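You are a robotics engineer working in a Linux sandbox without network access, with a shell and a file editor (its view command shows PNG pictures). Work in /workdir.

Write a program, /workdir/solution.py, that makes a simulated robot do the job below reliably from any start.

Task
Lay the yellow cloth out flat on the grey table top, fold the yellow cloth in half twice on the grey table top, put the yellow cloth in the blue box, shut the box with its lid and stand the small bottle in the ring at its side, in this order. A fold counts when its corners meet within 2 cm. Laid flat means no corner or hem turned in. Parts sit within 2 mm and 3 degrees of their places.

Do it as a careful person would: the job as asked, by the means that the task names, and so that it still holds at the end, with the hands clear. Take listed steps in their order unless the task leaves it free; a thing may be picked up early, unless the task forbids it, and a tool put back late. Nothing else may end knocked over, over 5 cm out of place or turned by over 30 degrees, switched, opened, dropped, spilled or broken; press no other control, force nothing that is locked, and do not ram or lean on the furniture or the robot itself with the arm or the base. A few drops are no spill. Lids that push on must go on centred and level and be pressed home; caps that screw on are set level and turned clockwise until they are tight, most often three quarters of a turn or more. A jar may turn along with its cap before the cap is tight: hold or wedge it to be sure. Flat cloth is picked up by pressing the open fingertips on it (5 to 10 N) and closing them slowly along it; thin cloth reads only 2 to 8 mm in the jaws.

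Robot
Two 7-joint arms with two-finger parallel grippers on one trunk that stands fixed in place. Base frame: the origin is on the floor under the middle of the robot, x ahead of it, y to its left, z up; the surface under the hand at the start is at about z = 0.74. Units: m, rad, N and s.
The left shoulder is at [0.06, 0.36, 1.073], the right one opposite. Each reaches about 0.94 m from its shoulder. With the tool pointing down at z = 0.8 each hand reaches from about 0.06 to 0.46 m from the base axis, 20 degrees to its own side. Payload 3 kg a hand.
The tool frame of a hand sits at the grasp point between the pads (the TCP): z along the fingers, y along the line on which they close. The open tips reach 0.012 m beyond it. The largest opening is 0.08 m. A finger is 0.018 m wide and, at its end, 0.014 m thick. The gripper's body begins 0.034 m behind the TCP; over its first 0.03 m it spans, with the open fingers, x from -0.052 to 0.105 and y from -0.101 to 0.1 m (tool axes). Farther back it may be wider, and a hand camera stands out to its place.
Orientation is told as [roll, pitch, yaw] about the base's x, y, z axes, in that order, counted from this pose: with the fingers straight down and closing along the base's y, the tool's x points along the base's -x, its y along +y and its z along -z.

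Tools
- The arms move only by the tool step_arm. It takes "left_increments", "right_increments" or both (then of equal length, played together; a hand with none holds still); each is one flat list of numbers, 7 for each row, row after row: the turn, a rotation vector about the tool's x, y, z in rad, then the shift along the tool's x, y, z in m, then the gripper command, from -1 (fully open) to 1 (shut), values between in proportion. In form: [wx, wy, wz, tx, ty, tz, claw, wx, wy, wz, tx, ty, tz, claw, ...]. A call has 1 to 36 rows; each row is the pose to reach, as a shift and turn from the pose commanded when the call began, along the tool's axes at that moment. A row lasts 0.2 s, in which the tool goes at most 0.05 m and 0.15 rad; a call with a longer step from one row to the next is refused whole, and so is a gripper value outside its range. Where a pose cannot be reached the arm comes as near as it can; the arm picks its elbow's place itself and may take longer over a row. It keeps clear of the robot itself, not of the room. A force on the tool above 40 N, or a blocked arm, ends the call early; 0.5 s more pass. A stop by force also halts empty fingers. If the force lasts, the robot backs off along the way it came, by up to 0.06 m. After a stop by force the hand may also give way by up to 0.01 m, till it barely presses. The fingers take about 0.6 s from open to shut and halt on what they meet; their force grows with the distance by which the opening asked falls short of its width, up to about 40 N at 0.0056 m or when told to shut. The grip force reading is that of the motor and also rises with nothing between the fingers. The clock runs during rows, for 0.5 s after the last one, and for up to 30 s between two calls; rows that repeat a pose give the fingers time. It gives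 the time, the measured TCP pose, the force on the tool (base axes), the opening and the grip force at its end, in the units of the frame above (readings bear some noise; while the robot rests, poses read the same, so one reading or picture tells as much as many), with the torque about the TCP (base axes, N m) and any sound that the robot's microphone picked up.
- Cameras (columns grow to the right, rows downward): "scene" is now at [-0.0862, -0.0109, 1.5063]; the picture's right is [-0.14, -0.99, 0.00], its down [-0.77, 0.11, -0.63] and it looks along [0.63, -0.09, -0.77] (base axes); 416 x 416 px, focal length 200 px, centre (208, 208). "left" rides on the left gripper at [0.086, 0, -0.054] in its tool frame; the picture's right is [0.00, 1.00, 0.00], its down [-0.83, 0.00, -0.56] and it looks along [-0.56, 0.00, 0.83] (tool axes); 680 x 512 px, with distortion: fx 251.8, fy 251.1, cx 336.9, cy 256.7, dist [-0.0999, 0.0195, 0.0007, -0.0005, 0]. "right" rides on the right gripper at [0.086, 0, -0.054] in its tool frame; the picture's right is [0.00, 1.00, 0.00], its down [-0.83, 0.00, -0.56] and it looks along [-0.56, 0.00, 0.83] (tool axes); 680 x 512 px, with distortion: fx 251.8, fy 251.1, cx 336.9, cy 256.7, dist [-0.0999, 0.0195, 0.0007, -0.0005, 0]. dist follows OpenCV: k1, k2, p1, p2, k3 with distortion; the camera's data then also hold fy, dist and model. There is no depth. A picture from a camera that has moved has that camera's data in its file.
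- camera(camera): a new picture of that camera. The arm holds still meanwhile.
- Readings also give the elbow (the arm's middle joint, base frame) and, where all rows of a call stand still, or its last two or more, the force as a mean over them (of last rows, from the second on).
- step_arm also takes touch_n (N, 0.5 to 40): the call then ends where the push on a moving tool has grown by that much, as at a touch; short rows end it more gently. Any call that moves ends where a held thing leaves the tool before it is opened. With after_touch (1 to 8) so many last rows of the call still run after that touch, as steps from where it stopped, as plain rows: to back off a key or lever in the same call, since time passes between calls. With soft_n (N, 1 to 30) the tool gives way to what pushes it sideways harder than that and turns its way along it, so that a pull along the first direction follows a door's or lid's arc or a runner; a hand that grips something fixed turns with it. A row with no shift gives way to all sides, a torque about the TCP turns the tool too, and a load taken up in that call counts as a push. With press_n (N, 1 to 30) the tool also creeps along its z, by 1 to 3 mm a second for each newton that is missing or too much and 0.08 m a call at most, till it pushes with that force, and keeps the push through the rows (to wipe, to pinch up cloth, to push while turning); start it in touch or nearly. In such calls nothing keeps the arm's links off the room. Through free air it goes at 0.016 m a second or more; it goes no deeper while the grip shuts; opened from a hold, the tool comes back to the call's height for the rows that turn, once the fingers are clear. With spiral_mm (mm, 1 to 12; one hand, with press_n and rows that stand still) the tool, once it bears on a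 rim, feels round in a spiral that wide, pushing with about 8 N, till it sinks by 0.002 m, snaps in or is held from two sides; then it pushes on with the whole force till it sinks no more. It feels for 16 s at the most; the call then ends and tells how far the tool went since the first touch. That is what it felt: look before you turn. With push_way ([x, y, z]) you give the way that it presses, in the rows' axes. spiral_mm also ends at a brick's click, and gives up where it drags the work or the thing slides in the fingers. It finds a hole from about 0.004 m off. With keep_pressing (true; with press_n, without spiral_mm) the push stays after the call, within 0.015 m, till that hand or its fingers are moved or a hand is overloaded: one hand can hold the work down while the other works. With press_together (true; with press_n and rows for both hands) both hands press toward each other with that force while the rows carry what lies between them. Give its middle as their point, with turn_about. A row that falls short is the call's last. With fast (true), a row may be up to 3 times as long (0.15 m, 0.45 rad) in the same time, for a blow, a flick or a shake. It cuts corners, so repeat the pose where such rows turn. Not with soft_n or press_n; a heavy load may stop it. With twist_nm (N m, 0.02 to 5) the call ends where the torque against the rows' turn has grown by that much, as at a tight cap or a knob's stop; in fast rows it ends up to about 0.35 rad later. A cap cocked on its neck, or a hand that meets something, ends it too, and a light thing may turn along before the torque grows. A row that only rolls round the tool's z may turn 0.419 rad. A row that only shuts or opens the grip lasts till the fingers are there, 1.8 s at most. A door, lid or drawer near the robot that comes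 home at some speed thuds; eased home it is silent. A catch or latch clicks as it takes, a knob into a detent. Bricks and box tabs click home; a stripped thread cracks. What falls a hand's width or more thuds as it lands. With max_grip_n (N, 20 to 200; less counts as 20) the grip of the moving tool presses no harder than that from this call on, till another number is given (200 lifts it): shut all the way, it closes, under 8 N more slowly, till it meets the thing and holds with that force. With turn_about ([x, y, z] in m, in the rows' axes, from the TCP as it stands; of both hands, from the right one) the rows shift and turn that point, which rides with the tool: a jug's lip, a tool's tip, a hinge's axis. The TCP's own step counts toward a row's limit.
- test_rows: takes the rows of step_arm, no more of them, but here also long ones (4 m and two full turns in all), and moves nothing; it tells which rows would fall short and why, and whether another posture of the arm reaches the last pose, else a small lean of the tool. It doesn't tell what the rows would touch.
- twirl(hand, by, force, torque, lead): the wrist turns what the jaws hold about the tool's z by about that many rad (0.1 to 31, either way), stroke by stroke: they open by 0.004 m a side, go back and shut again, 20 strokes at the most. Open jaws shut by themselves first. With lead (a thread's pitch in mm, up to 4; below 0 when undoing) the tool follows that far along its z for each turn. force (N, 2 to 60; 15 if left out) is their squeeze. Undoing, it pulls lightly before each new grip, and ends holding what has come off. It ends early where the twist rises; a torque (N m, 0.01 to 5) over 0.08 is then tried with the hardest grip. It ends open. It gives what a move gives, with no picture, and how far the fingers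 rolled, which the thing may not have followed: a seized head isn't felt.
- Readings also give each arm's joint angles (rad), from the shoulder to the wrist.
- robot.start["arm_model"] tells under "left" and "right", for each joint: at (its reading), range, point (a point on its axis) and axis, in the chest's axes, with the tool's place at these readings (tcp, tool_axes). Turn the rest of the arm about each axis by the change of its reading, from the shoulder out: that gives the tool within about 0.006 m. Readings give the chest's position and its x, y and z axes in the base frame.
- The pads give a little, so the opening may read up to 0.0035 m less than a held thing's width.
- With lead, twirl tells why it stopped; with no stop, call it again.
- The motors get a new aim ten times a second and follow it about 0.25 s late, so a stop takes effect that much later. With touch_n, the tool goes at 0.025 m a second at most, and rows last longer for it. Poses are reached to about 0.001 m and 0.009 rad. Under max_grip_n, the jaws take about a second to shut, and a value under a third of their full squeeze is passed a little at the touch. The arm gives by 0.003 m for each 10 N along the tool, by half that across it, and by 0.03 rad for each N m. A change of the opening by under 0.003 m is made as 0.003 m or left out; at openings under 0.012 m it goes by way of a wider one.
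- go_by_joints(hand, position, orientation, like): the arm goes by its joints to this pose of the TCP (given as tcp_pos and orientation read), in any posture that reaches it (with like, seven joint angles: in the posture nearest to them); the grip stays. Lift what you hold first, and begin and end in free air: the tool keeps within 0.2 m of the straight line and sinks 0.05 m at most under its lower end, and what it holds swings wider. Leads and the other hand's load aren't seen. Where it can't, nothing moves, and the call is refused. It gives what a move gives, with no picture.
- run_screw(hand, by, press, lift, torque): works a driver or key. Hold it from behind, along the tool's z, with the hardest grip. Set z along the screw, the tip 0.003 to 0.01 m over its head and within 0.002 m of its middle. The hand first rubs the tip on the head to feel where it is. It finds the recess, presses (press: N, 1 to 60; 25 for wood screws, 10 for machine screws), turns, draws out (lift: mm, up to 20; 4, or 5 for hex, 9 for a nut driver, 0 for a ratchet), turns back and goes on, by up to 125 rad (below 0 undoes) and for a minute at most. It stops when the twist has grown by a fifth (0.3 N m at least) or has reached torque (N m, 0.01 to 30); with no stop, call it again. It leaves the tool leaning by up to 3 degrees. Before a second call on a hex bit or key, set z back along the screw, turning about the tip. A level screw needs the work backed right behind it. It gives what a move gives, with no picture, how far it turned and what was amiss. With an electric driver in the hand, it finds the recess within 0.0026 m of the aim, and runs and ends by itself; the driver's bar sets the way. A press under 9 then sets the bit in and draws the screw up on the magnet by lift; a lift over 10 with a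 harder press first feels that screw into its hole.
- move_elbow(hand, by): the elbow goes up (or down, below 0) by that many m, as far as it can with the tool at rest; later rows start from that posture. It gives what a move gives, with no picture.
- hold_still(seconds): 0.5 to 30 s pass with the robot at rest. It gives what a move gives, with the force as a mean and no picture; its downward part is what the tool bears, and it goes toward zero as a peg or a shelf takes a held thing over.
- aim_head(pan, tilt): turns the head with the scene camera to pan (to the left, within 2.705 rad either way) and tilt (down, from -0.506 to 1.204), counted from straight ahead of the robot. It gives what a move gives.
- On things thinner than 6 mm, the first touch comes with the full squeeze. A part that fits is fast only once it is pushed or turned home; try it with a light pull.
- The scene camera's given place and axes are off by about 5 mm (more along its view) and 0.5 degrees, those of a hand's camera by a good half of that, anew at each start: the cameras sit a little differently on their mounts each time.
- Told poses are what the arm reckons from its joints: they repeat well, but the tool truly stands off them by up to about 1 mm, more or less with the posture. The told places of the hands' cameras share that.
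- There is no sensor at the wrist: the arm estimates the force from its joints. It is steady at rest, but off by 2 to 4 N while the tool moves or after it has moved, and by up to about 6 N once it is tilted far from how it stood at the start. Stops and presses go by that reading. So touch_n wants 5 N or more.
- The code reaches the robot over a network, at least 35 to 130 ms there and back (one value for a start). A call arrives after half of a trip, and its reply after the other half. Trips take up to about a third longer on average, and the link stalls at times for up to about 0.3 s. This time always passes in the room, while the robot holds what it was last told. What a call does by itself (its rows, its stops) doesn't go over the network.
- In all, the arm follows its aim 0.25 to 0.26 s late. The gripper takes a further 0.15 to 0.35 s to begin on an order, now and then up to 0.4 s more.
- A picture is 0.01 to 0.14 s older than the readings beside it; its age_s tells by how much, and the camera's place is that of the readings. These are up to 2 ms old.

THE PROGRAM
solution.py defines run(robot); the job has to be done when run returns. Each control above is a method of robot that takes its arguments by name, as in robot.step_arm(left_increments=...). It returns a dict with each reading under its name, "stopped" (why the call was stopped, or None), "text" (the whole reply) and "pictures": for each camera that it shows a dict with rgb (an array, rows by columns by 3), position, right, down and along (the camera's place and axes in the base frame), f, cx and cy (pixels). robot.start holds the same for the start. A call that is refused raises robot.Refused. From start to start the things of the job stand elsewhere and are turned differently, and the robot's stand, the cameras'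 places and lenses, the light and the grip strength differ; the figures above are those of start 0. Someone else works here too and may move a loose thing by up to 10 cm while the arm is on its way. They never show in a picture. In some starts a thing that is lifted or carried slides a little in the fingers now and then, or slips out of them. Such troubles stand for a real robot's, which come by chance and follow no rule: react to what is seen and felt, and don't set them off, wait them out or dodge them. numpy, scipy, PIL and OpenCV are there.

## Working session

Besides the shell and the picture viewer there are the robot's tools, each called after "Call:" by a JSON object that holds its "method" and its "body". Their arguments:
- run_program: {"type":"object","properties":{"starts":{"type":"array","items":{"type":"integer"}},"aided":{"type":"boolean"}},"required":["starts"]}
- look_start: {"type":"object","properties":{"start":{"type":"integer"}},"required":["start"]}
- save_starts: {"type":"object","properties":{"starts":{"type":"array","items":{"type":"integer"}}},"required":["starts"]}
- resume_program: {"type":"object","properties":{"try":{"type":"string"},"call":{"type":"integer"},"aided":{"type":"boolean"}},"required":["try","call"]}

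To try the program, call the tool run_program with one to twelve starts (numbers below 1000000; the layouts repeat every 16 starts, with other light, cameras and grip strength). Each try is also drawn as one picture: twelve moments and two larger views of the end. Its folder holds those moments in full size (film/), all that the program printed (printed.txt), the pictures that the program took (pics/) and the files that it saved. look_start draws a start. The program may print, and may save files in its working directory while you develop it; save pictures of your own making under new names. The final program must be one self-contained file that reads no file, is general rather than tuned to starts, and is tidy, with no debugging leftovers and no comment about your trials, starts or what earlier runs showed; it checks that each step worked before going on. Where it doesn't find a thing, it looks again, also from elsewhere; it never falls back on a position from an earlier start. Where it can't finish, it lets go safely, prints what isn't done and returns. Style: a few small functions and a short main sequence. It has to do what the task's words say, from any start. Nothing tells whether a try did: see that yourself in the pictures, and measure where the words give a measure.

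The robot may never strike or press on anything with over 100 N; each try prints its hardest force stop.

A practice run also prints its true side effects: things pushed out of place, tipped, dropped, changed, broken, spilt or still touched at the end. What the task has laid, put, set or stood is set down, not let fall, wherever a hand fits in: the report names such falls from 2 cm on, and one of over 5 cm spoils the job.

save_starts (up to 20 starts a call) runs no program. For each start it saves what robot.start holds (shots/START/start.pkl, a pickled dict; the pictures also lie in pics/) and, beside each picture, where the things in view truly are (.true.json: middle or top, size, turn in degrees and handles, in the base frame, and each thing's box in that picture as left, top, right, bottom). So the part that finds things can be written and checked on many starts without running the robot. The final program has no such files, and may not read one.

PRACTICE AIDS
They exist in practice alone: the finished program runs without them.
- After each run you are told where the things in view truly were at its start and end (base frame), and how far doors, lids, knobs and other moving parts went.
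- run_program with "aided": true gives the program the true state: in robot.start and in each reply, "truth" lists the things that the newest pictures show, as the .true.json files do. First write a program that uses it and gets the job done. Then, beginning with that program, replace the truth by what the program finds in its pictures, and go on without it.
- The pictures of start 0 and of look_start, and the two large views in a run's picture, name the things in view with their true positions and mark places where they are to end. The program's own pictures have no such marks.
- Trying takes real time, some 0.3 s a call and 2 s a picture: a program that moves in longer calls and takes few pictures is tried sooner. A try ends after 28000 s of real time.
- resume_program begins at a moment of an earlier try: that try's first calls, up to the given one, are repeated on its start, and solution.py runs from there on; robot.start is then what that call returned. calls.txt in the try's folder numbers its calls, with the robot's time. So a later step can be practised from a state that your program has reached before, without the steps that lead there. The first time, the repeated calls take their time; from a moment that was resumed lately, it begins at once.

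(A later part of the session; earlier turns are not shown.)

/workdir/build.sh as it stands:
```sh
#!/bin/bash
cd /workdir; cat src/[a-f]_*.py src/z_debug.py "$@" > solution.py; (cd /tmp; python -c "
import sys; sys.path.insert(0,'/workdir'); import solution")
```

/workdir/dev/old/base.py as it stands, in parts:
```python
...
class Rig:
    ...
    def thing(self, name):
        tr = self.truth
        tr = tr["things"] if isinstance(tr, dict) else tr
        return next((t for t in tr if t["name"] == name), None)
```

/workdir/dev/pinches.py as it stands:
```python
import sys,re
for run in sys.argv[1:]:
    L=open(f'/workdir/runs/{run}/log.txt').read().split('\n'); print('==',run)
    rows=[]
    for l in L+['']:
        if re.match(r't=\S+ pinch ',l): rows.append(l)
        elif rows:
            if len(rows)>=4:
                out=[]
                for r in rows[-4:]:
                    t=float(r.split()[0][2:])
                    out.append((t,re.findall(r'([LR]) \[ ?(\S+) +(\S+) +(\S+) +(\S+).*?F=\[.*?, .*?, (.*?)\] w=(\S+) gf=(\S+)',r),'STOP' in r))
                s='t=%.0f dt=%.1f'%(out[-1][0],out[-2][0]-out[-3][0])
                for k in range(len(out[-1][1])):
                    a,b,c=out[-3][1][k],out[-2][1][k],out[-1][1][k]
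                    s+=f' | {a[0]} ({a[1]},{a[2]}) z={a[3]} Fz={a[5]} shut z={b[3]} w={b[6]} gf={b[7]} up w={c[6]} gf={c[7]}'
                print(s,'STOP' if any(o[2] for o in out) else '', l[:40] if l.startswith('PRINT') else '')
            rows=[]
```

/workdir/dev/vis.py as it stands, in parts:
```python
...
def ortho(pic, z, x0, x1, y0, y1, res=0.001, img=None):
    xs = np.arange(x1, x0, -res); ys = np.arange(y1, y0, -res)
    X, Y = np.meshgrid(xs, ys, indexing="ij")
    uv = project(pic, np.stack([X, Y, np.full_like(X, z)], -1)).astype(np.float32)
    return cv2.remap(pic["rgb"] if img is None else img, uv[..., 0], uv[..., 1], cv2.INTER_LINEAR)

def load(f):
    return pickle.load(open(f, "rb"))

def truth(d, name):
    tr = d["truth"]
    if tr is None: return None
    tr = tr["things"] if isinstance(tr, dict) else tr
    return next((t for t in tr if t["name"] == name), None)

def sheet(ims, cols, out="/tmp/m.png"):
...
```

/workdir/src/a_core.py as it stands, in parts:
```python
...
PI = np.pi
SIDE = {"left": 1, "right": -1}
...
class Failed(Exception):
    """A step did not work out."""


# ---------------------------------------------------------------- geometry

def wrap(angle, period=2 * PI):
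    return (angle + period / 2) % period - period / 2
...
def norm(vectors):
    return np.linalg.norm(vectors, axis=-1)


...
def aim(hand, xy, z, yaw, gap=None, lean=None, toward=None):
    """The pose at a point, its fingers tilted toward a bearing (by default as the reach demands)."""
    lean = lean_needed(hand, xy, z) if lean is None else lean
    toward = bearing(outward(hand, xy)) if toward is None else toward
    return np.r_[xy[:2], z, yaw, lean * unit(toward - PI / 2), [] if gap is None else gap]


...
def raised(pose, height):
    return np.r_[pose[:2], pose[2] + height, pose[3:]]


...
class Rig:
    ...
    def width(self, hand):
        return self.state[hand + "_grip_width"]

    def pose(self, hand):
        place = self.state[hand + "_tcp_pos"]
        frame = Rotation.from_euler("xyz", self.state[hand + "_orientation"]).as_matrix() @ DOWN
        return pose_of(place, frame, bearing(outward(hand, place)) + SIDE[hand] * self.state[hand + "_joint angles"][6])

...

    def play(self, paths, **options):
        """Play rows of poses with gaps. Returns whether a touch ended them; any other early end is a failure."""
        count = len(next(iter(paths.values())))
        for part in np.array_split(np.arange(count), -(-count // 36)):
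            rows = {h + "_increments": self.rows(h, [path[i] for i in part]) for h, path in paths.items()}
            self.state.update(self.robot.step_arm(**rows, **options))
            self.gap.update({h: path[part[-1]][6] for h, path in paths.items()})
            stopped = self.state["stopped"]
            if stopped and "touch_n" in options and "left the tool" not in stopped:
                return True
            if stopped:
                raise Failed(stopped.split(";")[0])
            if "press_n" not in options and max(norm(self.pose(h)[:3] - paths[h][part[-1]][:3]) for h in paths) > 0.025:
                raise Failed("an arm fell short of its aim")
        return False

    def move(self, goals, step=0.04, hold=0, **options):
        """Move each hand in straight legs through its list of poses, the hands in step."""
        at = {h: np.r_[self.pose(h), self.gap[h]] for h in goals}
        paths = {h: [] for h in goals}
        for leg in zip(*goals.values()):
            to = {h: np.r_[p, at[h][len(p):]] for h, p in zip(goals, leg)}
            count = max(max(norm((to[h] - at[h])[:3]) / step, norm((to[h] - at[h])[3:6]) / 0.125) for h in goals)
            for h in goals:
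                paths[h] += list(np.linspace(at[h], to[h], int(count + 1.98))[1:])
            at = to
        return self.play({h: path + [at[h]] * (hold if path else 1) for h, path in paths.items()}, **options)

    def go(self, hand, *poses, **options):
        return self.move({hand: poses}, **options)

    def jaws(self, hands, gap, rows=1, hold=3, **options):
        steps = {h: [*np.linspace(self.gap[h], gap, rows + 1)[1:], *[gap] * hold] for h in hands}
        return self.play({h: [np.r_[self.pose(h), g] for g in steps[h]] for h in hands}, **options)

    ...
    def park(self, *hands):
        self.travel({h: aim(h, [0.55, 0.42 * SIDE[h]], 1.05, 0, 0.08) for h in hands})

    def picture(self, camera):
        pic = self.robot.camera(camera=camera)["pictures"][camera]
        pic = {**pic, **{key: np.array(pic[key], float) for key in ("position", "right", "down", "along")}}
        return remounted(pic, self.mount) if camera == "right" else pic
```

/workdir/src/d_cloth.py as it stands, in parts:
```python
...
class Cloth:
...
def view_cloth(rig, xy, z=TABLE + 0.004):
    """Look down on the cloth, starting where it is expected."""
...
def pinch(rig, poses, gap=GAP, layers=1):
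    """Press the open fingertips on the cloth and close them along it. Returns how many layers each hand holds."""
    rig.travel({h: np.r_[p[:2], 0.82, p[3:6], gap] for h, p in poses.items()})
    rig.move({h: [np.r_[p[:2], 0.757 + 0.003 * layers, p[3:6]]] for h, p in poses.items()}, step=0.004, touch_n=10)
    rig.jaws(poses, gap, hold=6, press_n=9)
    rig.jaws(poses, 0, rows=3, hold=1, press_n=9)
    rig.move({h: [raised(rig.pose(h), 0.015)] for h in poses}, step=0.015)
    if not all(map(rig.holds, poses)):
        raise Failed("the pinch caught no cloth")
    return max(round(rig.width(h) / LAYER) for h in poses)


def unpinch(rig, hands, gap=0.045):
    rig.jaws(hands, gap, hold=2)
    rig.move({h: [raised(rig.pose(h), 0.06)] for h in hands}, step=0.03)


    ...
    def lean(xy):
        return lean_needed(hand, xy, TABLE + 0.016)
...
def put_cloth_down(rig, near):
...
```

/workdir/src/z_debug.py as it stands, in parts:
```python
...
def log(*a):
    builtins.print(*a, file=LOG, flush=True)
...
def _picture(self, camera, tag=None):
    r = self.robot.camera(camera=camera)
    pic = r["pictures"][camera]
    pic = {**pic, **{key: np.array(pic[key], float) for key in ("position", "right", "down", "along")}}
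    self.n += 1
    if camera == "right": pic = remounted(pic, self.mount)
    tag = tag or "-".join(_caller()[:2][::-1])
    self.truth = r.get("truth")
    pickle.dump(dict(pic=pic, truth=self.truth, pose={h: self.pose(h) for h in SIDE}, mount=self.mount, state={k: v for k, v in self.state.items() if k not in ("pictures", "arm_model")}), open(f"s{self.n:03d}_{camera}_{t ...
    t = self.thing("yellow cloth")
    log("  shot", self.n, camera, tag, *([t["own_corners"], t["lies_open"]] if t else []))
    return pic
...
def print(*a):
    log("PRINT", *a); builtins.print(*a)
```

Call:
{"method": "resume_program", "body": {"try": "015_start7", "call": 84, "aided": true}}

```text
start 7: the program ran to its end; ended at 364 s after 84 calls; force stops 0; side effects: none; picture: runs/016_start7/film.png
truly, at the start (base frame, m): yellow cloth middle [0.542, -0.427, 0.755], its own corners [[0.513, -0.442, 0.743], [0.546, -0.55, 0.745], [0.654, -0.518, 0.743], [0.613, -0.342, 0.743]], 46% lying open; grey table top top [0.597, -0.203, 0.74], turned 90.0 degrees; cloth box top [0.365, -0.699, 0.744], turned -85.0 degrees; blue box middle [0.367, -0.717, 0.762], turned -85.0 degrees; blue lid middle [0.641, -0.644, 0.757], turned -12.0 degrees; small bottle middle [0.575, -0.817, 0.787], turned 84.0 degrees; folded orange t-shirt middle [0.449, -0.165, 0.771], turned -89.0 degrees; folded orange t-shirt middle [0.452, -0.16, 0.75], turned -91.0 degrees; orange t-shirt middle [0.474, 0.234, 0.766], its own corners (two of the hem, then the upper outer ends) [[0.492, 0.227, 0.741], [0.458, 0.285, 0.741], [0.436, 0.321, 0.745], [0.54, 0.161, 0.741]], the middle of its top edge [0.474, 0.349, 0.741], 24% lying open
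truly, at the end (base frame, m): yellow cloth middle [0.726, 0.003, 0.744], its own corners [[0.871, -0.115, 0.747], [0.596, -0.14, 0.743], [0.583, 0.132, 0.743], [0.86, 0.138, 0.743]], 94% lying open; grey table top top [0.597, -0.203, 0.74], turned 90.0 degrees; blue box middle [0.367, -0.717, 0.762], turned -85.0 degrees; blue lid middle [0.641, -0.644, 0.757], turned -12.0 degrees; small bottle middle [0.575, -0.817, 0.787], turned 84.0 degrees; orange t-shirt middle [0.474, 0.234, 0.766], its own corners (two of the hem, then the upper outer ends) [[0.492, 0.227, 0.741], [0.458, 0.285, 0.741], [0.436, 0.321, 0.745], [0.54, 0.161, 0.741]], the middle of its top edge [0.474, 0.349, 0.741], 24% lying open; folded orange t-shirt middle [0.441, -0.165, 0.771], turned -87.0 degrees; folded orange t-shirt middle [0.443, -0.16, 0.75], turned -89.0 degrees
```

```bash
cd /workdir && ls -t runs | head -1; grep RES runs/$(ls -t runs | head -1)/log.txt | cut -c1-300
```

```text
016_start7
RES 1 0.035 dt 2.5 0.004 24.6 clock: 189.8
RES   up 0.004 24.6
RES 2 0.035 dt 6.6 0.0072 3.8 clock: 206.0
RES   up 0.0041 25.3
RES 3 0.035 dt 2.6 0.0045 25.3 clock: 219.6
RES   up 0.0043 24.4
RES 6 0.035 dt 7.6 0.0056 4.8 clock: 236.9
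RES   up 0.0052 4.1
RES 1 0.035 dt 5.8 0.0068 4.1 clock: 253.8
RES   up 0.0038 25.1
RES 2 0.035 dt 6.4 0.0061 5.1 clock: 270.7
RES   up 0.0058 4.2
RES 3 0.035 dt 7.0 0.0034 7.0 clock: 288.1
RES   up 0.0031 6.2
RES 6 0.035 dt 3.2 0.0041 25.1 clock: 301.7
RES   up 0.0041 25.2
RES 1 0.025 dt 5.8 0.0058 3.0 clock: 318.6
RES 1 0.025 stopped in row 1 (right hand): the held thing left the tool
RES 2 0.025 dt 2.4 0.0036 24.7 clock: 330.5
RES   up 0.0034 25.3
RES 1 0.02 dt 5.8 0.0016 3.2 clock: 345.6
RES 1 0.02 stopped in row 1 (right hand): the held thing left the tool
RES 1 0.035 an arm fell short of its aim
RES 2 0.035 an arm fell short of its aim
RES 3 0.035 an arm fell short of its aim
```

```bash
cd /workdir && cat > dev/e12.py <<'E'
OFFSET = []; ROUNDS = 8
def run(robot):
    g = Rig(robot)
    h = "right"
    for k, (rows, gap, mg) in enumerate([(1, .035, 30), (3, .035, 30), (1, .035, 30), (3, .035, 30), (1, .035, 20), (3, .035, 20), (1, .035, 60), (3, .035, 60), (1, .028, 30), (1, .028, 30), (1, .035, 30), (1, .035, 30), (1, .045, 30), (1, .045, 30)]):
        p = np.r_[0.66 + 0.005 * k, -0.08 + 0.003 * k, 0.76, PI / 2 * (k % 2), 0, 0]
        try:
            g.move({h: [np.r_[p[:2], 0.79, p[3:], gap], np.r_[p[:2], 0.762, p[3:]]]})
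            g.jaws([h], gap, hold=6, press_n=9); t = g.state["clock"]
            g.jaws([h], 0, rows=rows, hold=1, press_n=9, max_grip_n=mg)
            log("RES", rows, gap, mg, "dt %.1f" % (g.state["clock"] - t), g.width(h), g.state["right_grip_force"])
            g.go(h, raised(g.pose(h), 0.015))
            log("RES   up", g.width(h), g.state["right_grip_force"])
            g.go(h, raised(g.pose(h), -0.008))
        except Failed as why:
            log("RES", rows, gap, why)
        t = g.state["clock"]
        unpinch(g, [h]); log("RES   open %.1f" % (g.state["clock"] - t))
E
./build.sh dev/e12.py
```

```text
(no output)
```

Call:
{"method": "resume_program", "body": {"try": "015_start7", "call": 84}}

```text
start 7: the program ran to its end; ended at 376 s after 98 calls; force stops 0; side effects: none; picture: runs/017_start7/film.png
truly, at the start (base frame, m): yellow cloth middle [0.542, -0.427, 0.755], its own corners [[0.513, -0.442, 0.743], [0.546, -0.55, 0.745], [0.654, -0.518, 0.743], [0.613, -0.342, 0.743]], 46% lying open; grey table top top [0.597, -0.203, 0.74], turned 90.0 degrees; cloth box top [0.365, -0.699, 0.744], turned -85.0 degrees; blue box middle [0.367, -0.717, 0.762], turned -85.0 degrees; blue lid middle [0.641, -0.644, 0.757], turned -12.0 degrees; small bottle middle [0.575, -0.817, 0.787], turned 84.0 degrees; folded orange t-shirt middle [0.449, -0.165, 0.771], turned -89.0 degrees; folded orange t-shirt middle [0.452, -0.16, 0.75], turned -91.0 degrees; orange t-shirt middle [0.474, 0.234, 0.766], its own corners (two of the hem, then the upper outer ends) [[0.492, 0.227, 0.741], [0.458, 0.285, 0.741], [0.436, 0.321, 0.745], [0.54, 0.161, 0.741]], the middle of its top edge [0.474, 0.349, 0.741], 24% lying open
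truly, at the end (base frame, m): yellow cloth middle [0.709, -0.038, 0.744], its own corners [[0.851, -0.164, 0.747], [0.575, -0.177, 0.744], [0.568, 0.094, 0.743], [0.846, 0.095, 0.743]], 94% lying open; grey table top top [0.597, -0.203, 0.74], turned 90.0 degrees; blue box middle [0.367, -0.717, 0.762], turned -85.0 degrees; blue lid middle [0.641, -0.644, 0.757], turned -12.0 degrees; folded orange t-shirt middle [0.443, -0.16, 0.75], turned -89.0 degrees; folded orange t-shirt middle [0.441, -0.165, 0.771], turned -87.0 degrees; orange t-shirt middle [0.474, 0.234, 0.766], its own corners (two of the hem, then the upper outer ends) [[0.492, 0.227, 0.741], [0.458, 0.285, 0.741], [0.436, 0.321, 0.745], [0.54, 0.161, 0.741]], the middle of its top edge [0.474, 0.349, 0.741], 24% lying open
```

```bash
cd /workdir && ls -t runs | head -1; grep RES runs/$(ls -t runs | head -1)/log.txt | cut -c5-300 | paste - - -
```

```text
017_start7
1 0.035 30 dt 5.8 0.007 3.7	  up 0.0041 24.6	  open 2.6
3 0.035 30 dt 3.0 0.0043 24.9	  up 0.0043 25.3	  open 2.8
1 0.035 30 dt 5.8 0.0068 5.5	  up 0.0061 3.6	  open 2.6
3 0.035 30 dt 3.2 0.0041 24.6	  up 0.0041 24.8	  open 2.6
1 0.035 20 dt 2.0 0.0041 25.1	  up 0.0041 25.1	  open 2.7
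3 0.035 20 dt 2.5 0.0041 21.9	  up 0.0041 21.4	  open 2.6
1 0.035 60 dt 5.8 0.007 2.7	  up 0.004 25.0	  open 2.6
3 0.035 60 dt 2.8 0.0041 25.0	  up 0.004 25.2	  open 2.7
1 0.028 30 dt 1.2 0.004 25.2	  up 0.004 24.9	  open 2.6
1 0.028 30 dt 2.2 0.0043 25.0	  up 0.0041 25.0	  open 2.8
1 0.035 30 dt 5.8 0.0068 4.7	  up 0.0043 25.1	  open 2.9
1 0.035 30 dt 5.7 0.0077 3.4	  up 0.0041 24.8	  open 2.7
1 0.045 30 dt 2.4 0.0059 13.9	  up 0.005 24.8	  open 2.8
1 0.045 30 dt 2.1 0.0085 18.1	  up 0.0068 15.2	  open 2.6
```

```bash
cd /workdir && python - <<'E'
p='src/a_core.py'; s=open(p).read()
old=s[s.index("    def play(self"):s.index("    def move(self")]
new='''    def play(self, paths, **options):
        """Play rows of poses with gaps. Returns whether a touch ended them; any other early end is a failure."""
        count = len(next(iter(paths.values())))
        for part in np.array_split(np.arange(count), -(-count // 36)):
            rows = {h + "_increments": self.rows(h, [path[i] for i in part]) for h, path in paths.items()}
            self.state.update(self.robot.step_arm(**rows, **options))
            self.gap.update({h: path[part[-1]][6] for h, path in paths.items()})
            stopped = self.state["stopped"]
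            if stopped and "left the tool" in stopped:
                raise Slipped("what was held left the fingers")
            if stopped and "touch_n" in options:
                return True
            if stopped:
                raise Failed(stopped.split(";")[0])
            if "press_n" not in options and max(norm(self.pose(h)[:3] - paths[h][part[-1]][:3]) for h in paths) > 0.025:
                raise Failed("an arm fell short of its aim")
        return False

'''
s=s.replace(old,new)
s=s.replace('''    """A step did not work out."""
''','''    """A step did not work out."""


class Slipped(Failed):
    """The fingers lost what they held."""
''')
open(p,'w').write(s)
p='src/d_cloth.py'; s=open(p).read()
s=s.replace('''    rig.jaws(poses, 0, rows=3, hold=1, press_n=9)
''','''    try:
        rig.jaws(poses, 0, rows=3, hold=1, press_n=9, max_grip_n=40)
    except Slipped:
        rig.jaws(poses, 0, hold=2, press_n=9)
''')
open(p,'w').write(s)
E
cat >> src/z_debug.py <<'E'

def variant():
    L = open("/tmp/queue").read().split("\n"); open("/tmp/queue", "w").write("\n".join(L[1:])); log("VARIANT", L[0]); return L[0]
E
cat > dev/e13.py <<'E'
OFFSET = []; ROUNDS = 8
def run(robot):
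    g = Rig(robot); v = variant()
    g.gap = {h: 0 for h in SIDE}
    goal = {"left": np.array([0.755, 0.1359]), "right": np.array([0.751, -0.1371])}
    def go(*places, **kw):
        g.move({h: [np.r_[goal[h][0] + on, g.pose(h)[1], z, g.pose(h)[3], 0, -(lean[0] if lean else 0)] for on, z, *lean in places] for h in SIDE}, step=0.02, **kw)
    def shot(): g.picture("right", "side")
    if v == "A":
        go((-0.06, 0.812), (-0.045, 0.772)); shot(); g.jaws(SIDE, 0.05, hold=2); shot(); go((0.0, 0.774)); shot(); go((0, 0.83))
    if v == "B":
        go((-0.06, 0.812), (-0.04, 0.795)); shot(); g.jaws(SIDE, 0.06, hold=2); shot(); go((-0.04, 0.81)); shot(); go((-0.04, 0.83))
    if v == "C":
        go((-0.06, 0.812), (-0.036, 0.77)); shot(); g.jaws(SIDE, 0.05, hold=1); shot(); go((-0.036, 0.79)); shot(); go((-0.04, 0.83))
    if v == "D":
        go((-0.06, 0.812, -0.2), (-0.045, 0.78, -0.35)); shot(); g.jaws(SIDE, 0.04, hold=1); shot(); go((-0.02, 0.79, -0.3)); shot(); go((-0.02, 0.83))
    shot(); g.park("left")
    view_cloth(g, np.array([0.69, 0.0]), 0.748)
E
./build.sh dev/e13.py; printf "A\nB\nC\nD\n" > /tmp/queue
cat > dev/side.py <<'E'
from vis import *
import sys
# side.py run... : crops of the side shots, then the top view
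ims=[];n=0
for r in sys.argv[1:]:
    r=glob.glob(f'../runs/{r}_start*')[0]; row=[]
    for f in sorted(glob.glob(r+'/s*side.pkl')):
        im=load(f)['pic']['rgb'][170:420,190:490].copy(); row.append(im)
    for f in sorted(glob.glob(r+'/s*view_cloth.pkl'))[-1:]:
        d=load(f); t=truth(d,'yellow cloth'); c=t['centre']; res=0.0012
        box=(c[0]-.15,c[0]+.15,c[1]-.18,c[1]+.18); im=ortho(d['pic'],0.748,*box,res).copy()
        for k,q in enumerate(t['own_corners']):
            p=(int((box[3]-q[1])/res),int((box[1]-q[0])/res)); cv2.circle(im,p,2,(255,0,0),1); cv2.putText(im,str(k),(p[0]+3,p[1]),0,.3,(255,0,0))
        row.append(im); print(r,t['own_corners'],[l for l in open(r+'/log.txt') if l.startswith('VARIANT')])
    row=[cv2.convertScaleAbs(i,alpha=min(2.0,110/np.median(i))) for i in row]
    cv2.putText(row[0],r[8:],(2,12),0,.42,(0,255,0)); ims.append(row); n=max(n,len(row))
sheet([i for row in ims for i in row+[np.zeros((9,9,3),np.uint8)]*(n-len(row))],n)
E
```

```text
(no output)
```

Call:
{"method": "resume_program", "body": {"try": "015_start7", "call": 92, "aided": true}}

```text
start 7: the program ran to its end; ended at 216 s after 13 calls; force stops 0; side effects: none; picture: runs/018_start7/film.png
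truly, at the start (base frame, m): yellow cloth middle [0.542, -0.427, 0.755], its own corners [[0.513, -0.442, 0.743], [0.546, -0.55, 0.745], [0.654, -0.518, 0.743], [0.613, -0.342, 0.743]], 46% lying open; grey table top top [0.597, -0.203, 0.74], turned 90.0 degrees; cloth box top [0.365, -0.699, 0.744], turned -85.0 degrees; blue box middle [0.367, -0.717, 0.762], turned -85.0 degrees; blue lid middle [0.641, -0.644, 0.757], turned -12.0 degrees; small bottle middle [0.575, -0.817, 0.787], turned 84.0 degrees; folded orange t-shirt middle [0.449, -0.165, 0.771], turned -89.0 degrees; folded orange t-shirt middle [0.452, -0.16, 0.75], turned -91.0 degrees; orange t-shirt middle [0.474, 0.234, 0.766], its own corners (two of the hem, then the upper outer ends) [[0.492, 0.227, 0.741], [0.458, 0.285, 0.741], [0.436, 0.321, 0.745], [0.54, 0.161, 0.741]], the middle of its top edge [0.474, 0.349, 0.741], 24% lying open
truly, at the end (base frame, m): yellow cloth middle [0.696, 0.001, 0.747], its own corners [[0.748, -0.137, 0.744], [0.769, -0.134, 0.745], [0.773, 0.134, 0.744], [0.755, 0.139, 0.743]], 52% lying open; grey table top top [0.597, -0.203, 0.74], turned 90.0 degrees; blue box middle [0.367, -0.717, 0.762], turned -85.0 degrees; blue lid middle [0.641, -0.644, 0.757], turned -12.0 degrees; orange t-shirt middle [0.474, 0.234, 0.766], its own corners (two of the hem, then the upper outer ends) [[0.492, 0.227, 0.741], [0.458, 0.285, 0.741], [0.436, 0.321, 0.745], [0.54, 0.161, 0.741]], the middle of its top edge [0.474, 0.349, 0.741], 24% lying open; folded orange t-shirt middle [0.441, -0.165, 0.771], turned -87.0 degrees; folded orange t-shirt middle [0.443, -0.16, 0.75], turned -89.0 degrees
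```

Call:
{"method": "resume_program", "body": {"try": "015_start7", "call": 92, "aided": true}}

```text
start 7: the program ran to its end; ended at 214 s after 13 calls; force stops 0; side effects: none; picture: runs/019_start7/film.png
truly, at the start (base frame, m): yellow cloth middle [0.542, -0.427, 0.755], its own corners [[0.513, -0.442, 0.743], [0.546, -0.55, 0.745], [0.654, -0.518, 0.743], [0.613, -0.342, 0.743]], 46% lying open; grey table top top [0.597, -0.203, 0.74], turned 90.0 degrees; cloth box top [0.365, -0.699, 0.744], turned -85.0 degrees; blue box middle [0.367, -0.717, 0.762], turned -85.0 degrees; blue lid middle [0.641, -0.644, 0.757], turned -12.0 degrees; small bottle middle [0.575, -0.817, 0.787], turned 84.0 degrees; folded orange t-shirt middle [0.449, -0.165, 0.771], turned -89.0 degrees; folded orange t-shirt middle [0.452, -0.16, 0.75], turned -91.0 degrees; orange t-shirt middle [0.474, 0.234, 0.766], its own corners (two of the hem, then the upper outer ends) [[0.492, 0.227, 0.741], [0.458, 0.285, 0.741], [0.436, 0.321, 0.745], [0.54, 0.161, 0.741]], the middle of its top edge [0.474, 0.349, 0.741], 24% lying open
truly, at the end (base frame, m): yellow cloth middle [0.691, 0.0, 0.748], its own corners [[0.748, -0.137, 0.747], [0.706, -0.135, 0.755], [0.705, 0.135, 0.756], [0.755, 0.139, 0.743]], 47% lying open; grey table top top [0.597, -0.203, 0.74], turned 90.0 degrees; blue box middle [0.367, -0.717, 0.762], turned -85.0 degrees; blue lid middle [0.641, -0.644, 0.757], turned -12.0 degrees; orange t-shirt middle [0.474, 0.234, 0.766], its own corners (two of the hem, then the upper outer ends) [[0.492, 0.227, 0.741], [0.458, 0.285, 0.741], [0.436, 0.321, 0.745], [0.54, 0.161, 0.741]], the middle of its top edge [0.474,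 0.349, 0.741], 24% lying open; folded orange t-shirt middle [0.441, -0.165, 0.771], turned -87.0 degrees; folded orange t-shirt middle [0.443, -0.16, 0.75], turned -89.0 degrees
```

Call:
{"method": "resume_program", "body": {"try": "015_start7", "call": 92, "aided": true}}

```text
start 7: the program ran to its end; ended at 214 s after 13 calls; force stops 0; side effects: none; picture: runs/020_start7/film.png
truly, at the start (base frame, m): yellow cloth middle [0.542, -0.427, 0.755], its own corners [[0.513, -0.442, 0.743], [0.546, -0.55, 0.745], [0.654, -0.518, 0.743], [0.613, -0.342, 0.743]], 46% lying open; grey table top top [0.597, -0.203, 0.74], turned 90.0 degrees; cloth box top [0.365, -0.699, 0.744], turned -85.0 degrees; blue box middle [0.367, -0.717, 0.762], turned -85.0 degrees; blue lid middle [0.641, -0.644, 0.757], turned -12.0 degrees; small bottle middle [0.575, -0.817, 0.787], turned 84.0 degrees; folded orange t-shirt middle [0.449, -0.165, 0.771], turned -89.0 degrees; folded orange t-shirt middle [0.452, -0.16, 0.75], turned -91.0 degrees; orange t-shirt middle [0.474, 0.234, 0.766], its own corners (two of the hem, then the upper outer ends) [[0.492, 0.227, 0.741], [0.458, 0.285, 0.741], [0.436, 0.321, 0.745], [0.54, 0.161, 0.741]], the middle of its top edge [0.474, 0.349, 0.741], 24% lying open
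truly, at the end (base frame, m): yellow cloth middle [0.689, 0.001, 0.749], its own corners [[0.748, -0.137, 0.747], [0.702, -0.133, 0.755], [0.704, 0.139, 0.756], [0.755, 0.139, 0.743]], 47% lying open; grey table top top [0.597, -0.203, 0.74], turned 90.0 degrees; blue box middle [0.367, -0.717, 0.762], turned -85.0 degrees; blue lid middle [0.641, -0.644, 0.757], turned -12.0 degrees; orange t-shirt middle [0.474, 0.234, 0.766], its own corners (two of the hem, then the upper outer ends) [[0.492, 0.227, 0.741], [0.458, 0.285, 0.741], [0.436, 0.321, 0.745], [0.54, 0.161, 0.741]], the middle of its top edge [0.474, 0.349, 0.741], 24% lying open; folded orange t-shirt middle [0.441, -0.165, 0.771], turned -87.0 degrees; folded orange t-shirt middle [0.443, -0.16, 0.75], turned -89.0 degrees
```

Call:
{"method": "resume_program", "body": {"try": "015_start7", "call": 92, "aided": true}}

```text
start 7: the program ran to its end; ended at 215 s after 13 calls; force stops 0; side effects: none; picture: runs/021_start7/film.png
truly, at the start (base frame, m): yellow cloth middle [0.542, -0.427, 0.755], its own corners [[0.513, -0.442, 0.743], [0.546, -0.55, 0.745], [0.654, -0.518, 0.743], [0.613, -0.342, 0.743]], 46% lying open; grey table top top [0.597, -0.203, 0.74], turned 90.0 degrees; cloth box top [0.365, -0.699, 0.744], turned -85.0 degrees; blue box middle [0.367, -0.717, 0.762], turned -85.0 degrees; blue lid middle [0.641, -0.644, 0.757], turned -12.0 degrees; small bottle middle [0.575, -0.817, 0.787], turned 84.0 degrees; folded orange t-shirt middle [0.449, -0.165, 0.771], turned -89.0 degrees; folded orange t-shirt middle [0.452, -0.16, 0.75], turned -91.0 degrees; orange t-shirt middle [0.474, 0.234, 0.766], its own corners (two of the hem, then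 the upper outer ends) [[0.492, 0.227, 0.741], [0.458, 0.285, 0.741], [0.436, 0.321, 0.745], [0.54, 0.161, 0.741]], the middle of its top edge [0.474, 0.349, 0.741], 24% lying open
truly, at the end (base frame, m): yellow cloth middle [0.686, 0.001, 0.749], its own corners [[0.748, -0.137, 0.747], [0.698, -0.134, 0.755], [0.698, 0.138, 0.757], [0.755, 0.139, 0.743]], 49% lying open; grey table top top [0.597, -0.203, 0.74], turned 90.0 degrees; blue box middle [0.367, -0.717, 0.762], turned -85.0 degrees; blue lid middle [0.641, -0.644, 0.757], turned -12.0 degrees; orange t-shirt middle [0.474, 0.234, 0.766], its own corners (two of the hem, then the upper outer ends) [[0.492, 0.227, 0.741], [0.458, 0.285, 0.741], [0.436, 0.321, 0.745], [0.54, 0.161, 0.741]], the middle of its top edge [0.474, 0.349, 0.741], 24% lying open; folded orange t-shirt middle [0.441, -0.165, 0.771], turned -87.0 degrees; folded orange t-shirt middle [0.443, -0.16, 0.75], turned -89.0 degrees
```

```bash
cd /workdir/dev && python side.py 018 019 020 021
```

```text
../runs/018_start7 [[0.748, -0.137, 0.744], [0.769, -0.134, 0.745], [0.773, 0.134, 0.744], [0.755, 0.139, 0.743]] ['VARIANT A\n']
../runs/019_start7 [[0.748, -0.137, 0.747], [0.706, -0.135, 0.755], [0.705, 0.135, 0.756], [0.755, 0.139, 0.743]] ['VARIANT B\n']
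../runs/020_start7 [[0.748, -0.137, 0.747], [0.702, -0.133, 0.755], [0.704, 0.139, 0.756], [0.755, 0.139, 0.743]] ['VARIANT C\n']
../runs/021_start7 [[0.748, -0.137, 0.747], [0.698, -0.134, 0.755], [0.698, 0.138, 0.757], [0.755, 0.139, 0.743]] ['VARIANT D\n']
```

View /tmp/m.png

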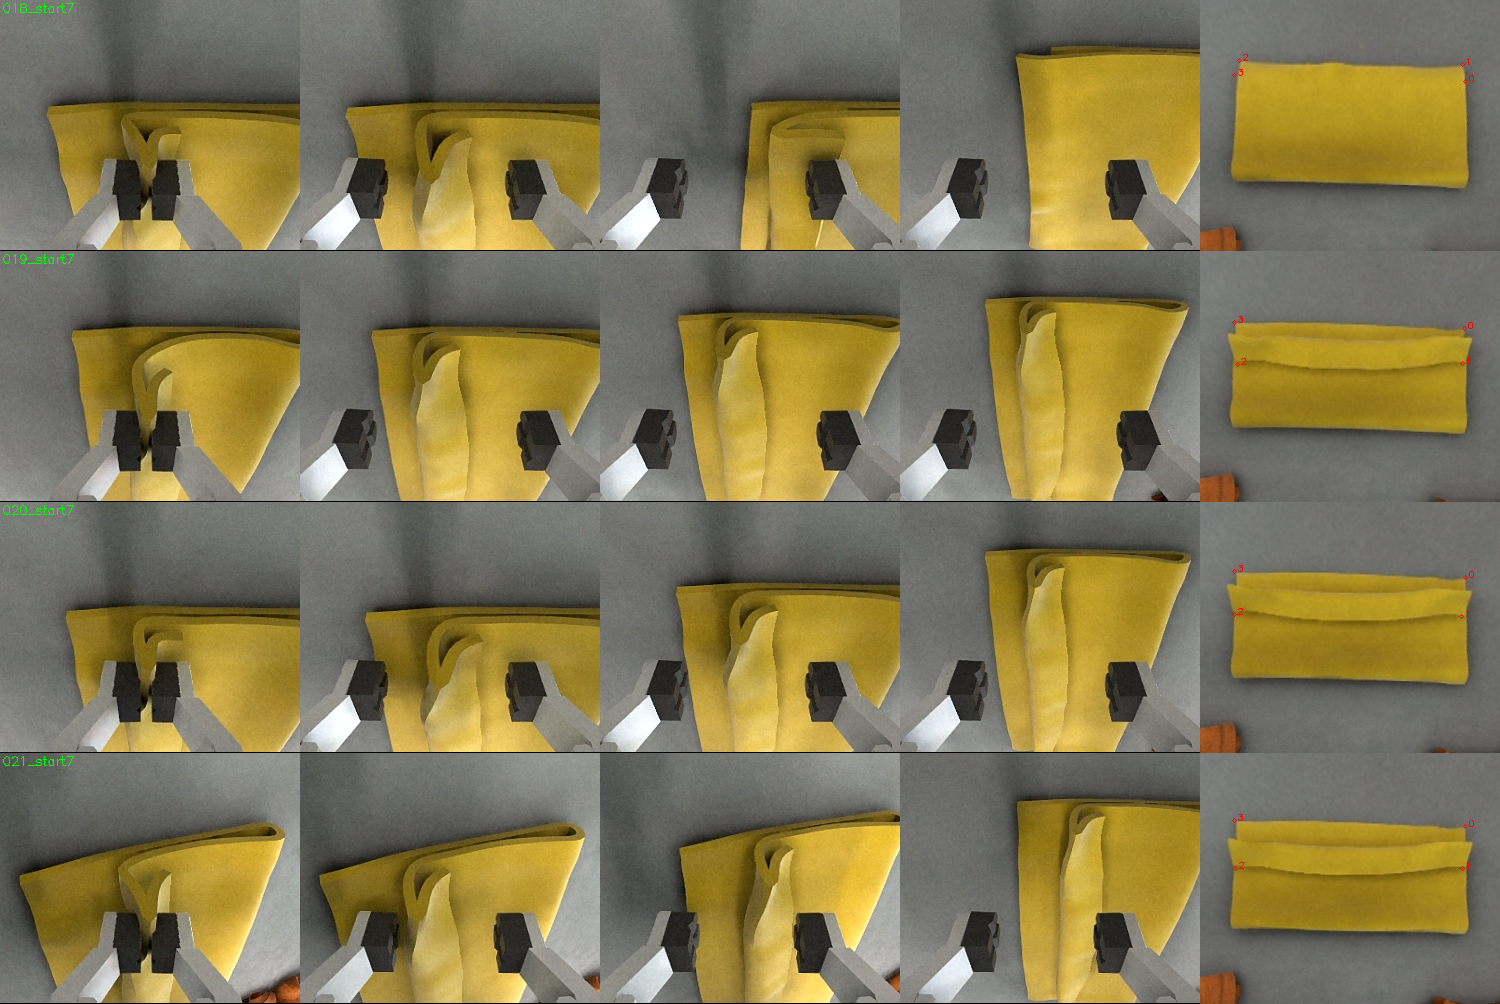

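```bash
cd /workdir && cat > dev/e14.py <<'E'
OFFSET = []; ROUNDS = 8
def run(robot):
    g = Rig(robot); v = variant().split()
    c = np.array(g.thing("yellow cloth")["own_corners"])[:, :2]
    corner = {h: c[np.argmax(c @ [-1, SIDE[h]])] for h in SIDE}
    gap, dx, dy, end, zend, sweep = map(float, v[1:])
    yaw = {h: 0 if v[0] == "side" else -SIDE[h] * PI / 2 for h in SIDE}
    def at(base, *places):
        return {h: [aim(h, base[h] + [on, -SIDE[h] * dy], z, yaw[h]) for on, z in places] for h in SIDE}
    def shot(): g.picture("right", "side")
    try:
        pinch(g, {h: p[0] for h, p in at(corner, (dx, 0.756)).items()}, gap)
        g.move(at(corner, (dx, 0.81), (dx - 0.04, 0.862), (dx + 0.025, 0.85)), step=0.022); shot()
        c = np.array(g.thing("yellow cloth")["own_corners"])[:, :2]
        goal = {h: c[np.argmax(c @ [1, SIDE[h]])] for h in SIDE}
        g.move(at(goal, (end - 0.015, 0.812), (end, zend)), step=0.02); shot()
        g.jaws(SIDE, 0.045, hold=2); shot()
        if sweep: g.move(at(goal, (end + sweep, zend + 0.002)), step=0.02)
        g.move({h: [raised(g.pose(h), 0.05)] for h in SIDE}, step=0.025); shot()
    except Failed as why:
        print(why); put_cloth_down(g, 0.57)
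    g.park("left")
    view_cloth(g, np.array([0.69, 0.0]), 0.748)
E
./build.sh dev/e14.py; printf "side 0.035 0.006 0.024 -0.03 0.775 0\nfront 0.028 0.018 0.016 -0.05 0.772 0\nfront 0.03 0.019 0.012 -0.053 0.772 0.04\n" > /tmp/queue
```

```text
(no output)
```

Call:
{"method": "resume_program", "body": {"try": "015_start7", "call": 84, "aided": true}}

```text
start 7: the program ran to its end; ended at 216 s after 18 calls; force stops 0; side effects: none; picture: runs/022_start7/film.png
truly, at the start (base frame, m): yellow cloth middle [0.542, -0.427, 0.755], its own corners [[0.513, -0.442, 0.743], [0.546, -0.55, 0.745], [0.654, -0.518, 0.743], [0.613, -0.342, 0.743]], 46% lying open; grey table top top [0.597, -0.203, 0.74], turned 90.0 degrees; cloth box top [0.365, -0.699, 0.744], turned -85.0 degrees; blue box middle [0.367, -0.717, 0.762], turned -85.0 degrees; blue lid middle [0.641, -0.644, 0.757], turned -12.0 degrees; small bottle middle [0.575, -0.817, 0.787], turned 84.0 degrees; folded orange t-shirt middle [0.449, -0.165, 0.771], turned -89.0 degrees; folded orange t-shirt middle [0.452, -0.16, 0.75], turned -91.0 degrees; orange t-shirt middle [0.474, 0.234, 0.766], its own corners (two of the hem, then the upper outer ends) [[0.492, 0.227, 0.741], [0.458, 0.285, 0.741], [0.436, 0.321, 0.745], [0.54, 0.161, 0.741]], the middle of its top edge [0.474, 0.349, 0.741], 24% lying open
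truly, at the end (base frame, m): yellow cloth middle [0.714, 0.004, 0.749], its own corners [[0.767, -0.134, 0.744], [0.728, -0.128, 0.757], [0.717, 0.134, 0.755], [0.77, 0.143, 0.743]], 45% lying open; grey table top top [0.597, -0.203, 0.74], turned 90.0 degrees; blue box middle [0.367, -0.717, 0.762], turned -85.0 degrees; blue lid middle [0.641, -0.644, 0.757], turned -12.0 degrees; orange t-shirt middle [0.474, 0.234, 0.766], its own corners (two of the hem, then the upper outer ends) [[0.492, 0.227, 0.741], [0.458, 0.285, 0.741], [0.436, 0.321, 0.745], [0.54, 0.161, 0.741]], the middle of its top edge [0.474, 0.349, 0.741], 24% lying open; folded orange t-shirt middle [0.441, -0.165, 0.771], turned -87.0 degrees; folded orange t-shirt middle [0.443, -0.16, 0.75], turned -89.0 degrees
```

Call:
{"method": "resume_program", "body": {"try": "015_start7", "call": 84, "aided": true}}

```text
start 7: the program ran to its end; ended at 215 s after 18 calls; force stops 0; side effects: none; picture: runs/023_start7/film.png
truly, at the start (base frame, m): yellow cloth middle [0.542, -0.427, 0.755], its own corners [[0.513, -0.442, 0.743], [0.546, -0.55, 0.745], [0.654, -0.518, 0.743], [0.613, -0.342, 0.743]], 46% lying open; grey table top top [0.597, -0.203, 0.74], turned 90.0 degrees; cloth box top [0.365, -0.699, 0.744], turned -85.0 degrees; blue box middle [0.367, -0.717, 0.762], turned -85.0 degrees; blue lid middle [0.641, -0.644, 0.757], turned -12.0 degrees; small bottle middle [0.575, -0.817, 0.787], turned 84.0 degrees; folded orange t-shirt middle [0.449, -0.165, 0.771], turned -89.0 degrees; folded orange t-shirt middle [0.452, -0.16, 0.75], turned -91.0 degrees; orange t-shirt middle [0.474, 0.234, 0.766], its own corners (two of the hem, then the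 upper outer ends) [[0.492, 0.227, 0.741], [0.458, 0.285, 0.741], [0.436, 0.321, 0.745], [0.54, 0.161, 0.741]], the middle of its top edge [0.474, 0.349, 0.741], 24% lying open
truly, at the end (base frame, m): yellow cloth middle [0.701, 0.0, 0.747], its own corners [[0.765, -0.138, 0.746], [0.767, -0.133, 0.754], [0.764, 0.136, 0.758], [0.767, 0.139, 0.743]], 52% lying open; grey table top top [0.597, -0.203, 0.74], turned 90.0 degrees; blue box middle [0.367, -0.717, 0.762], turned -85.0 degrees; blue lid middle [0.641, -0.644, 0.757], turned -12.0 degrees; orange t-shirt middle [0.474, 0.234, 0.766], its own corners (two of the hem, then the upper outer ends) [[0.492, 0.227, 0.741], [0.458, 0.285, 0.741], [0.436, 0.321, 0.745], [0.54, 0.161, 0.741]], the middle of its top edge [0.474, 0.349, 0.741], 24% lying open; folded orange t-shirt middle [0.441, -0.165, 0.771], turned -87.0 degrees; folded orange t-shirt middle [0.443, -0.16, 0.75], turned -89.0 degrees
```

Call:
{"method": "resume_program", "body": {"try": "015_start7", "call": 84, "aided": true}}

```text
start 7: the program ran to its end; ended at 214 s after 19 calls; force stops 0; side effects: none; picture: runs/024_start7/film.png
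truly, at the start (base frame, m): yellow cloth middle [0.542, -0.427, 0.755], its own corners [[0.513, -0.442, 0.743], [0.546, -0.55, 0.745], [0.654, -0.518, 0.743], [0.613, -0.342, 0.743]], 46% lying open; grey table top top [0.597, -0.203, 0.74], turned 90.0 degrees; cloth box top [0.365, -0.699, 0.744], turned -85.0 degrees; blue box middle [0.367, -0.717, 0.762], turned -85.0 degrees; blue lid middle [0.641, -0.644, 0.757], turned -12.0 degrees; small bottle middle [0.575, -0.817, 0.787], turned 84.0 degrees; folded orange t-shirt middle [0.449, -0.165, 0.771], turned -89.0 degrees; folded orange t-shirt middle [0.452, -0.16, 0.75], turned -91.0 degrees; orange t-shirt middle [0.474, 0.234, 0.766], its own corners (two of the hem, then the upper outer ends) [[0.492, 0.227, 0.741], [0.458, 0.285, 0.741], [0.436, 0.321, 0.745], [0.54, 0.161, 0.741]], the middle of its top edge [0.474, 0.349, 0.741], 24% lying open
truly, at the end (base frame, m): yellow cloth middle [0.689, 0.002, 0.747], its own corners [[0.755, -0.132, 0.746], [0.759, -0.129, 0.756], [0.757, 0.137, 0.753], [0.751, 0.142, 0.743]], 51% lying open; grey table top top [0.597, -0.203, 0.74], turned 90.0 degrees; blue box middle [0.367, -0.717, 0.762], turned -85.0 degrees; blue lid middle [0.641, -0.644, 0.757], turned -12.0 degrees; orange t-shirt middle [0.474, 0.234, 0.766], its own corners (two of the hem, then the upper outer ends) [[0.492, 0.227, 0.741], [0.458, 0.285, 0.741], [0.436, 0.321, 0.745], [0.54, 0.161, 0.741]], the middle of its top edge [0.474, 0.349, 0.741], 24% lying open; folded orange t-shirt middle [0.441, -0.165, 0.771], turned -87.0 degrees; folded orange t-shirt middle [0.443, -0.16, 0.75], turned -89.0 degrees
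```

```bash
cd /workdir/dev && python side.py 022 023 024; python pinches.py 02{2,3,4}_start7
```

```text
../runs/022_start7 [[0.767, -0.134, 0.744], [0.728, -0.128, 0.757], [0.717, 0.134, 0.755], [0.77, 0.143, 0.743]] ['VARIANT side 0.035 0.006 0.024 -0.03 0.775 0\n']
../runs/023_start7 [[0.765, -0.138, 0.746], [0.767, -0.133, 0.754], [0.764, 0.136, 0.758], [0.767, 0.139, 0.743]] ['VARIANT front 0.028 0.018 0.016 -0.05 0.772 0\n']
../runs/024_start7 [[0.755, -0.132, 0.746], [0.759, -0.129, 0.756], [0.757, 0.137, 0.753], [0.751, 0.142, 0.743]] ['VARIANT front 0.03 0.019 0.012 -0.053 0.772 0.04\n']
== 022_start7
t=199 dt=7.0 | L (0.595,0.116) z=0.755 Fz=9.8 shut z=0.756 w=0.0068 gf=10 up w=0.0068 gf=10 | R (0.595,-0.108) z=0.755 Fz=8.7 shut z=0.755 w=0.0065 gf=9 up w=0.0065 gf=8  
== 023_start7
t=199 dt=5.4 | L (0.606,0.124) z=0.756 Fz=8.1 shut z=0.756 w=0.0076 gf=20 up w=0.0072 gf=18 | R (0.606,-0.116) z=0.755 Fz=9.1 shut z=0.756 w=0.0038 gf=19 up w=0.0038 gf=20  
== 024_start7
t=196 dt=3.0 | L (0.607,0.128) z=0.756 Fz=8.2 shut z=0.756 w=0.0077 gf=19 up w=0.0074 gf=18 | R (0.607,-0.121) z=0.755 Fz=9.1 shut z=0.756 w=0.0041 gf=25 up w=0.0041 gf=25  
```

View /tmp/m.png

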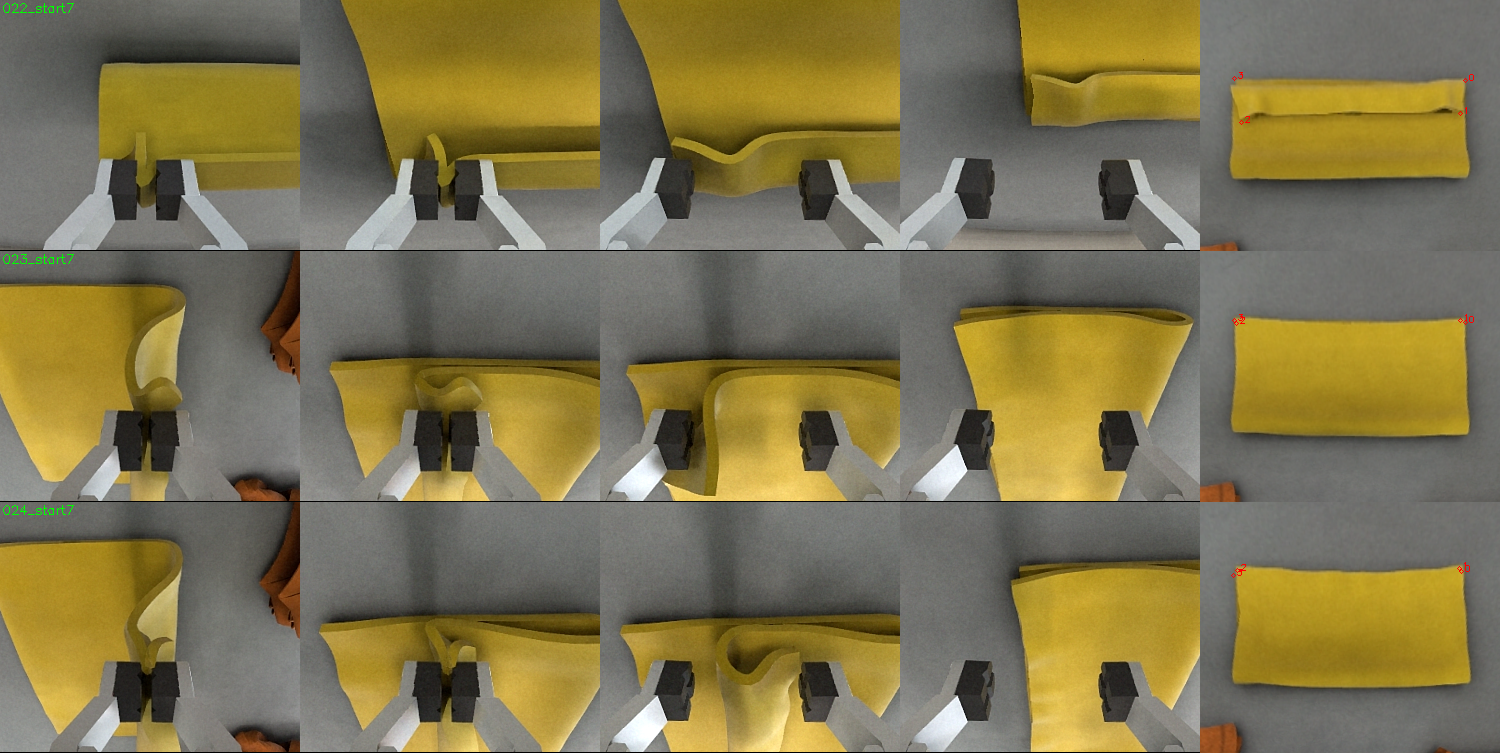

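```bash
cd /workdir && cat > dev/pinchpics.py <<'E'
from vis import *
import sys,re
# pinchpics.py all|bad run_start... : where the fingers stood
ims=[]; tot=bad=slow=0
for run in sys.argv[2:]:
    L=open(f'../runs/{run}/log.txt').read().split('\n'); rows=[]; shot=None
    for i,l in enumerate(L+['']):
        m=re.match(r'  shot (\d+) .*view_cloth',l)
        if m: shot=glob.glob(f'../runs/{run}/s{int(m[1]):03d}*.pkl')[0]
        if re.match(r't=\S+ pinch ',l): rows.append(l); continue
        if len(rows)>=4 and shot:
            P=lambda r: re.findall(r'([LR]) \[ ?(\S+) +(\S+) +(\S+) +(\S+).*?F=\[.*?\] w=(\S+) gf=(\S+)',r)
            k0=max(k for k,r in enumerate(rows) if float(P(r)[0][5])>0.025)
            later=[r for r in L[i:i+4] if 'left the tool' in r]
            for a,c in zip(P(rows[k0]),P(rows[-1])):
                x,y,z,yaw,gap=map(float,a[1:6]); w=float(c[5]); ok=0.002<w<0.02 and not later; tot+=1; bad+=not ok; slow+=float(c[6])<12
                if ok and sys.argv[1]=='bad': continue
                res=0.0008; box=(x-.07,x+.07,y-.07,y+.07); d=load(shot)
                im=ortho(d['pic'],0.746,*box,res).copy(); im=cv2.convertScaleAbs(im,alpha=min(2.0,110/np.median(d['pic']['rgb'])))
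                px=lambda q:(int((box[3]-q[1])/res),int((box[1]-q[0])/res))
                u=np.array([np.cos(yaw),np.sin(yaw)]); v=np.array([-u[1],u[0]])
                for s in(-1,1): cv2.polylines(im,[np.array([px([x,y]+s*v*(gap/2+e)+u*f) for e,f in((0,-.009),(0,.009),(.014,.009),(.014,-.009))])],True,(0,160,0) if ok else (255,0,0),1)
                t=truth(d,'yellow cloth')
                for q in (t['own_corners'] if t else []): cv2.circle(im,px(q),2,(0,0,255),1)
                cv2.putText(im,run.replace('_start',' ')+' '+rows[-1].split()[0]+a[0],(1,10),0,.35,(0,255,255)); cv2.putText(im,'z%.0f w%.1f f%s'%(z*1000-700,w*1000,c[6]),(1,170),0,.4,(0,255,255)); ims.append(im)
        rows=[]
print(tot,'pinches',bad,'bad',slow,'weak')
if ims: sheet(ims,8)
E
cd dev; python pinchpics.py all 015_start{5,7,13}
```

```text
40 pinches 8 bad 5 weak
```

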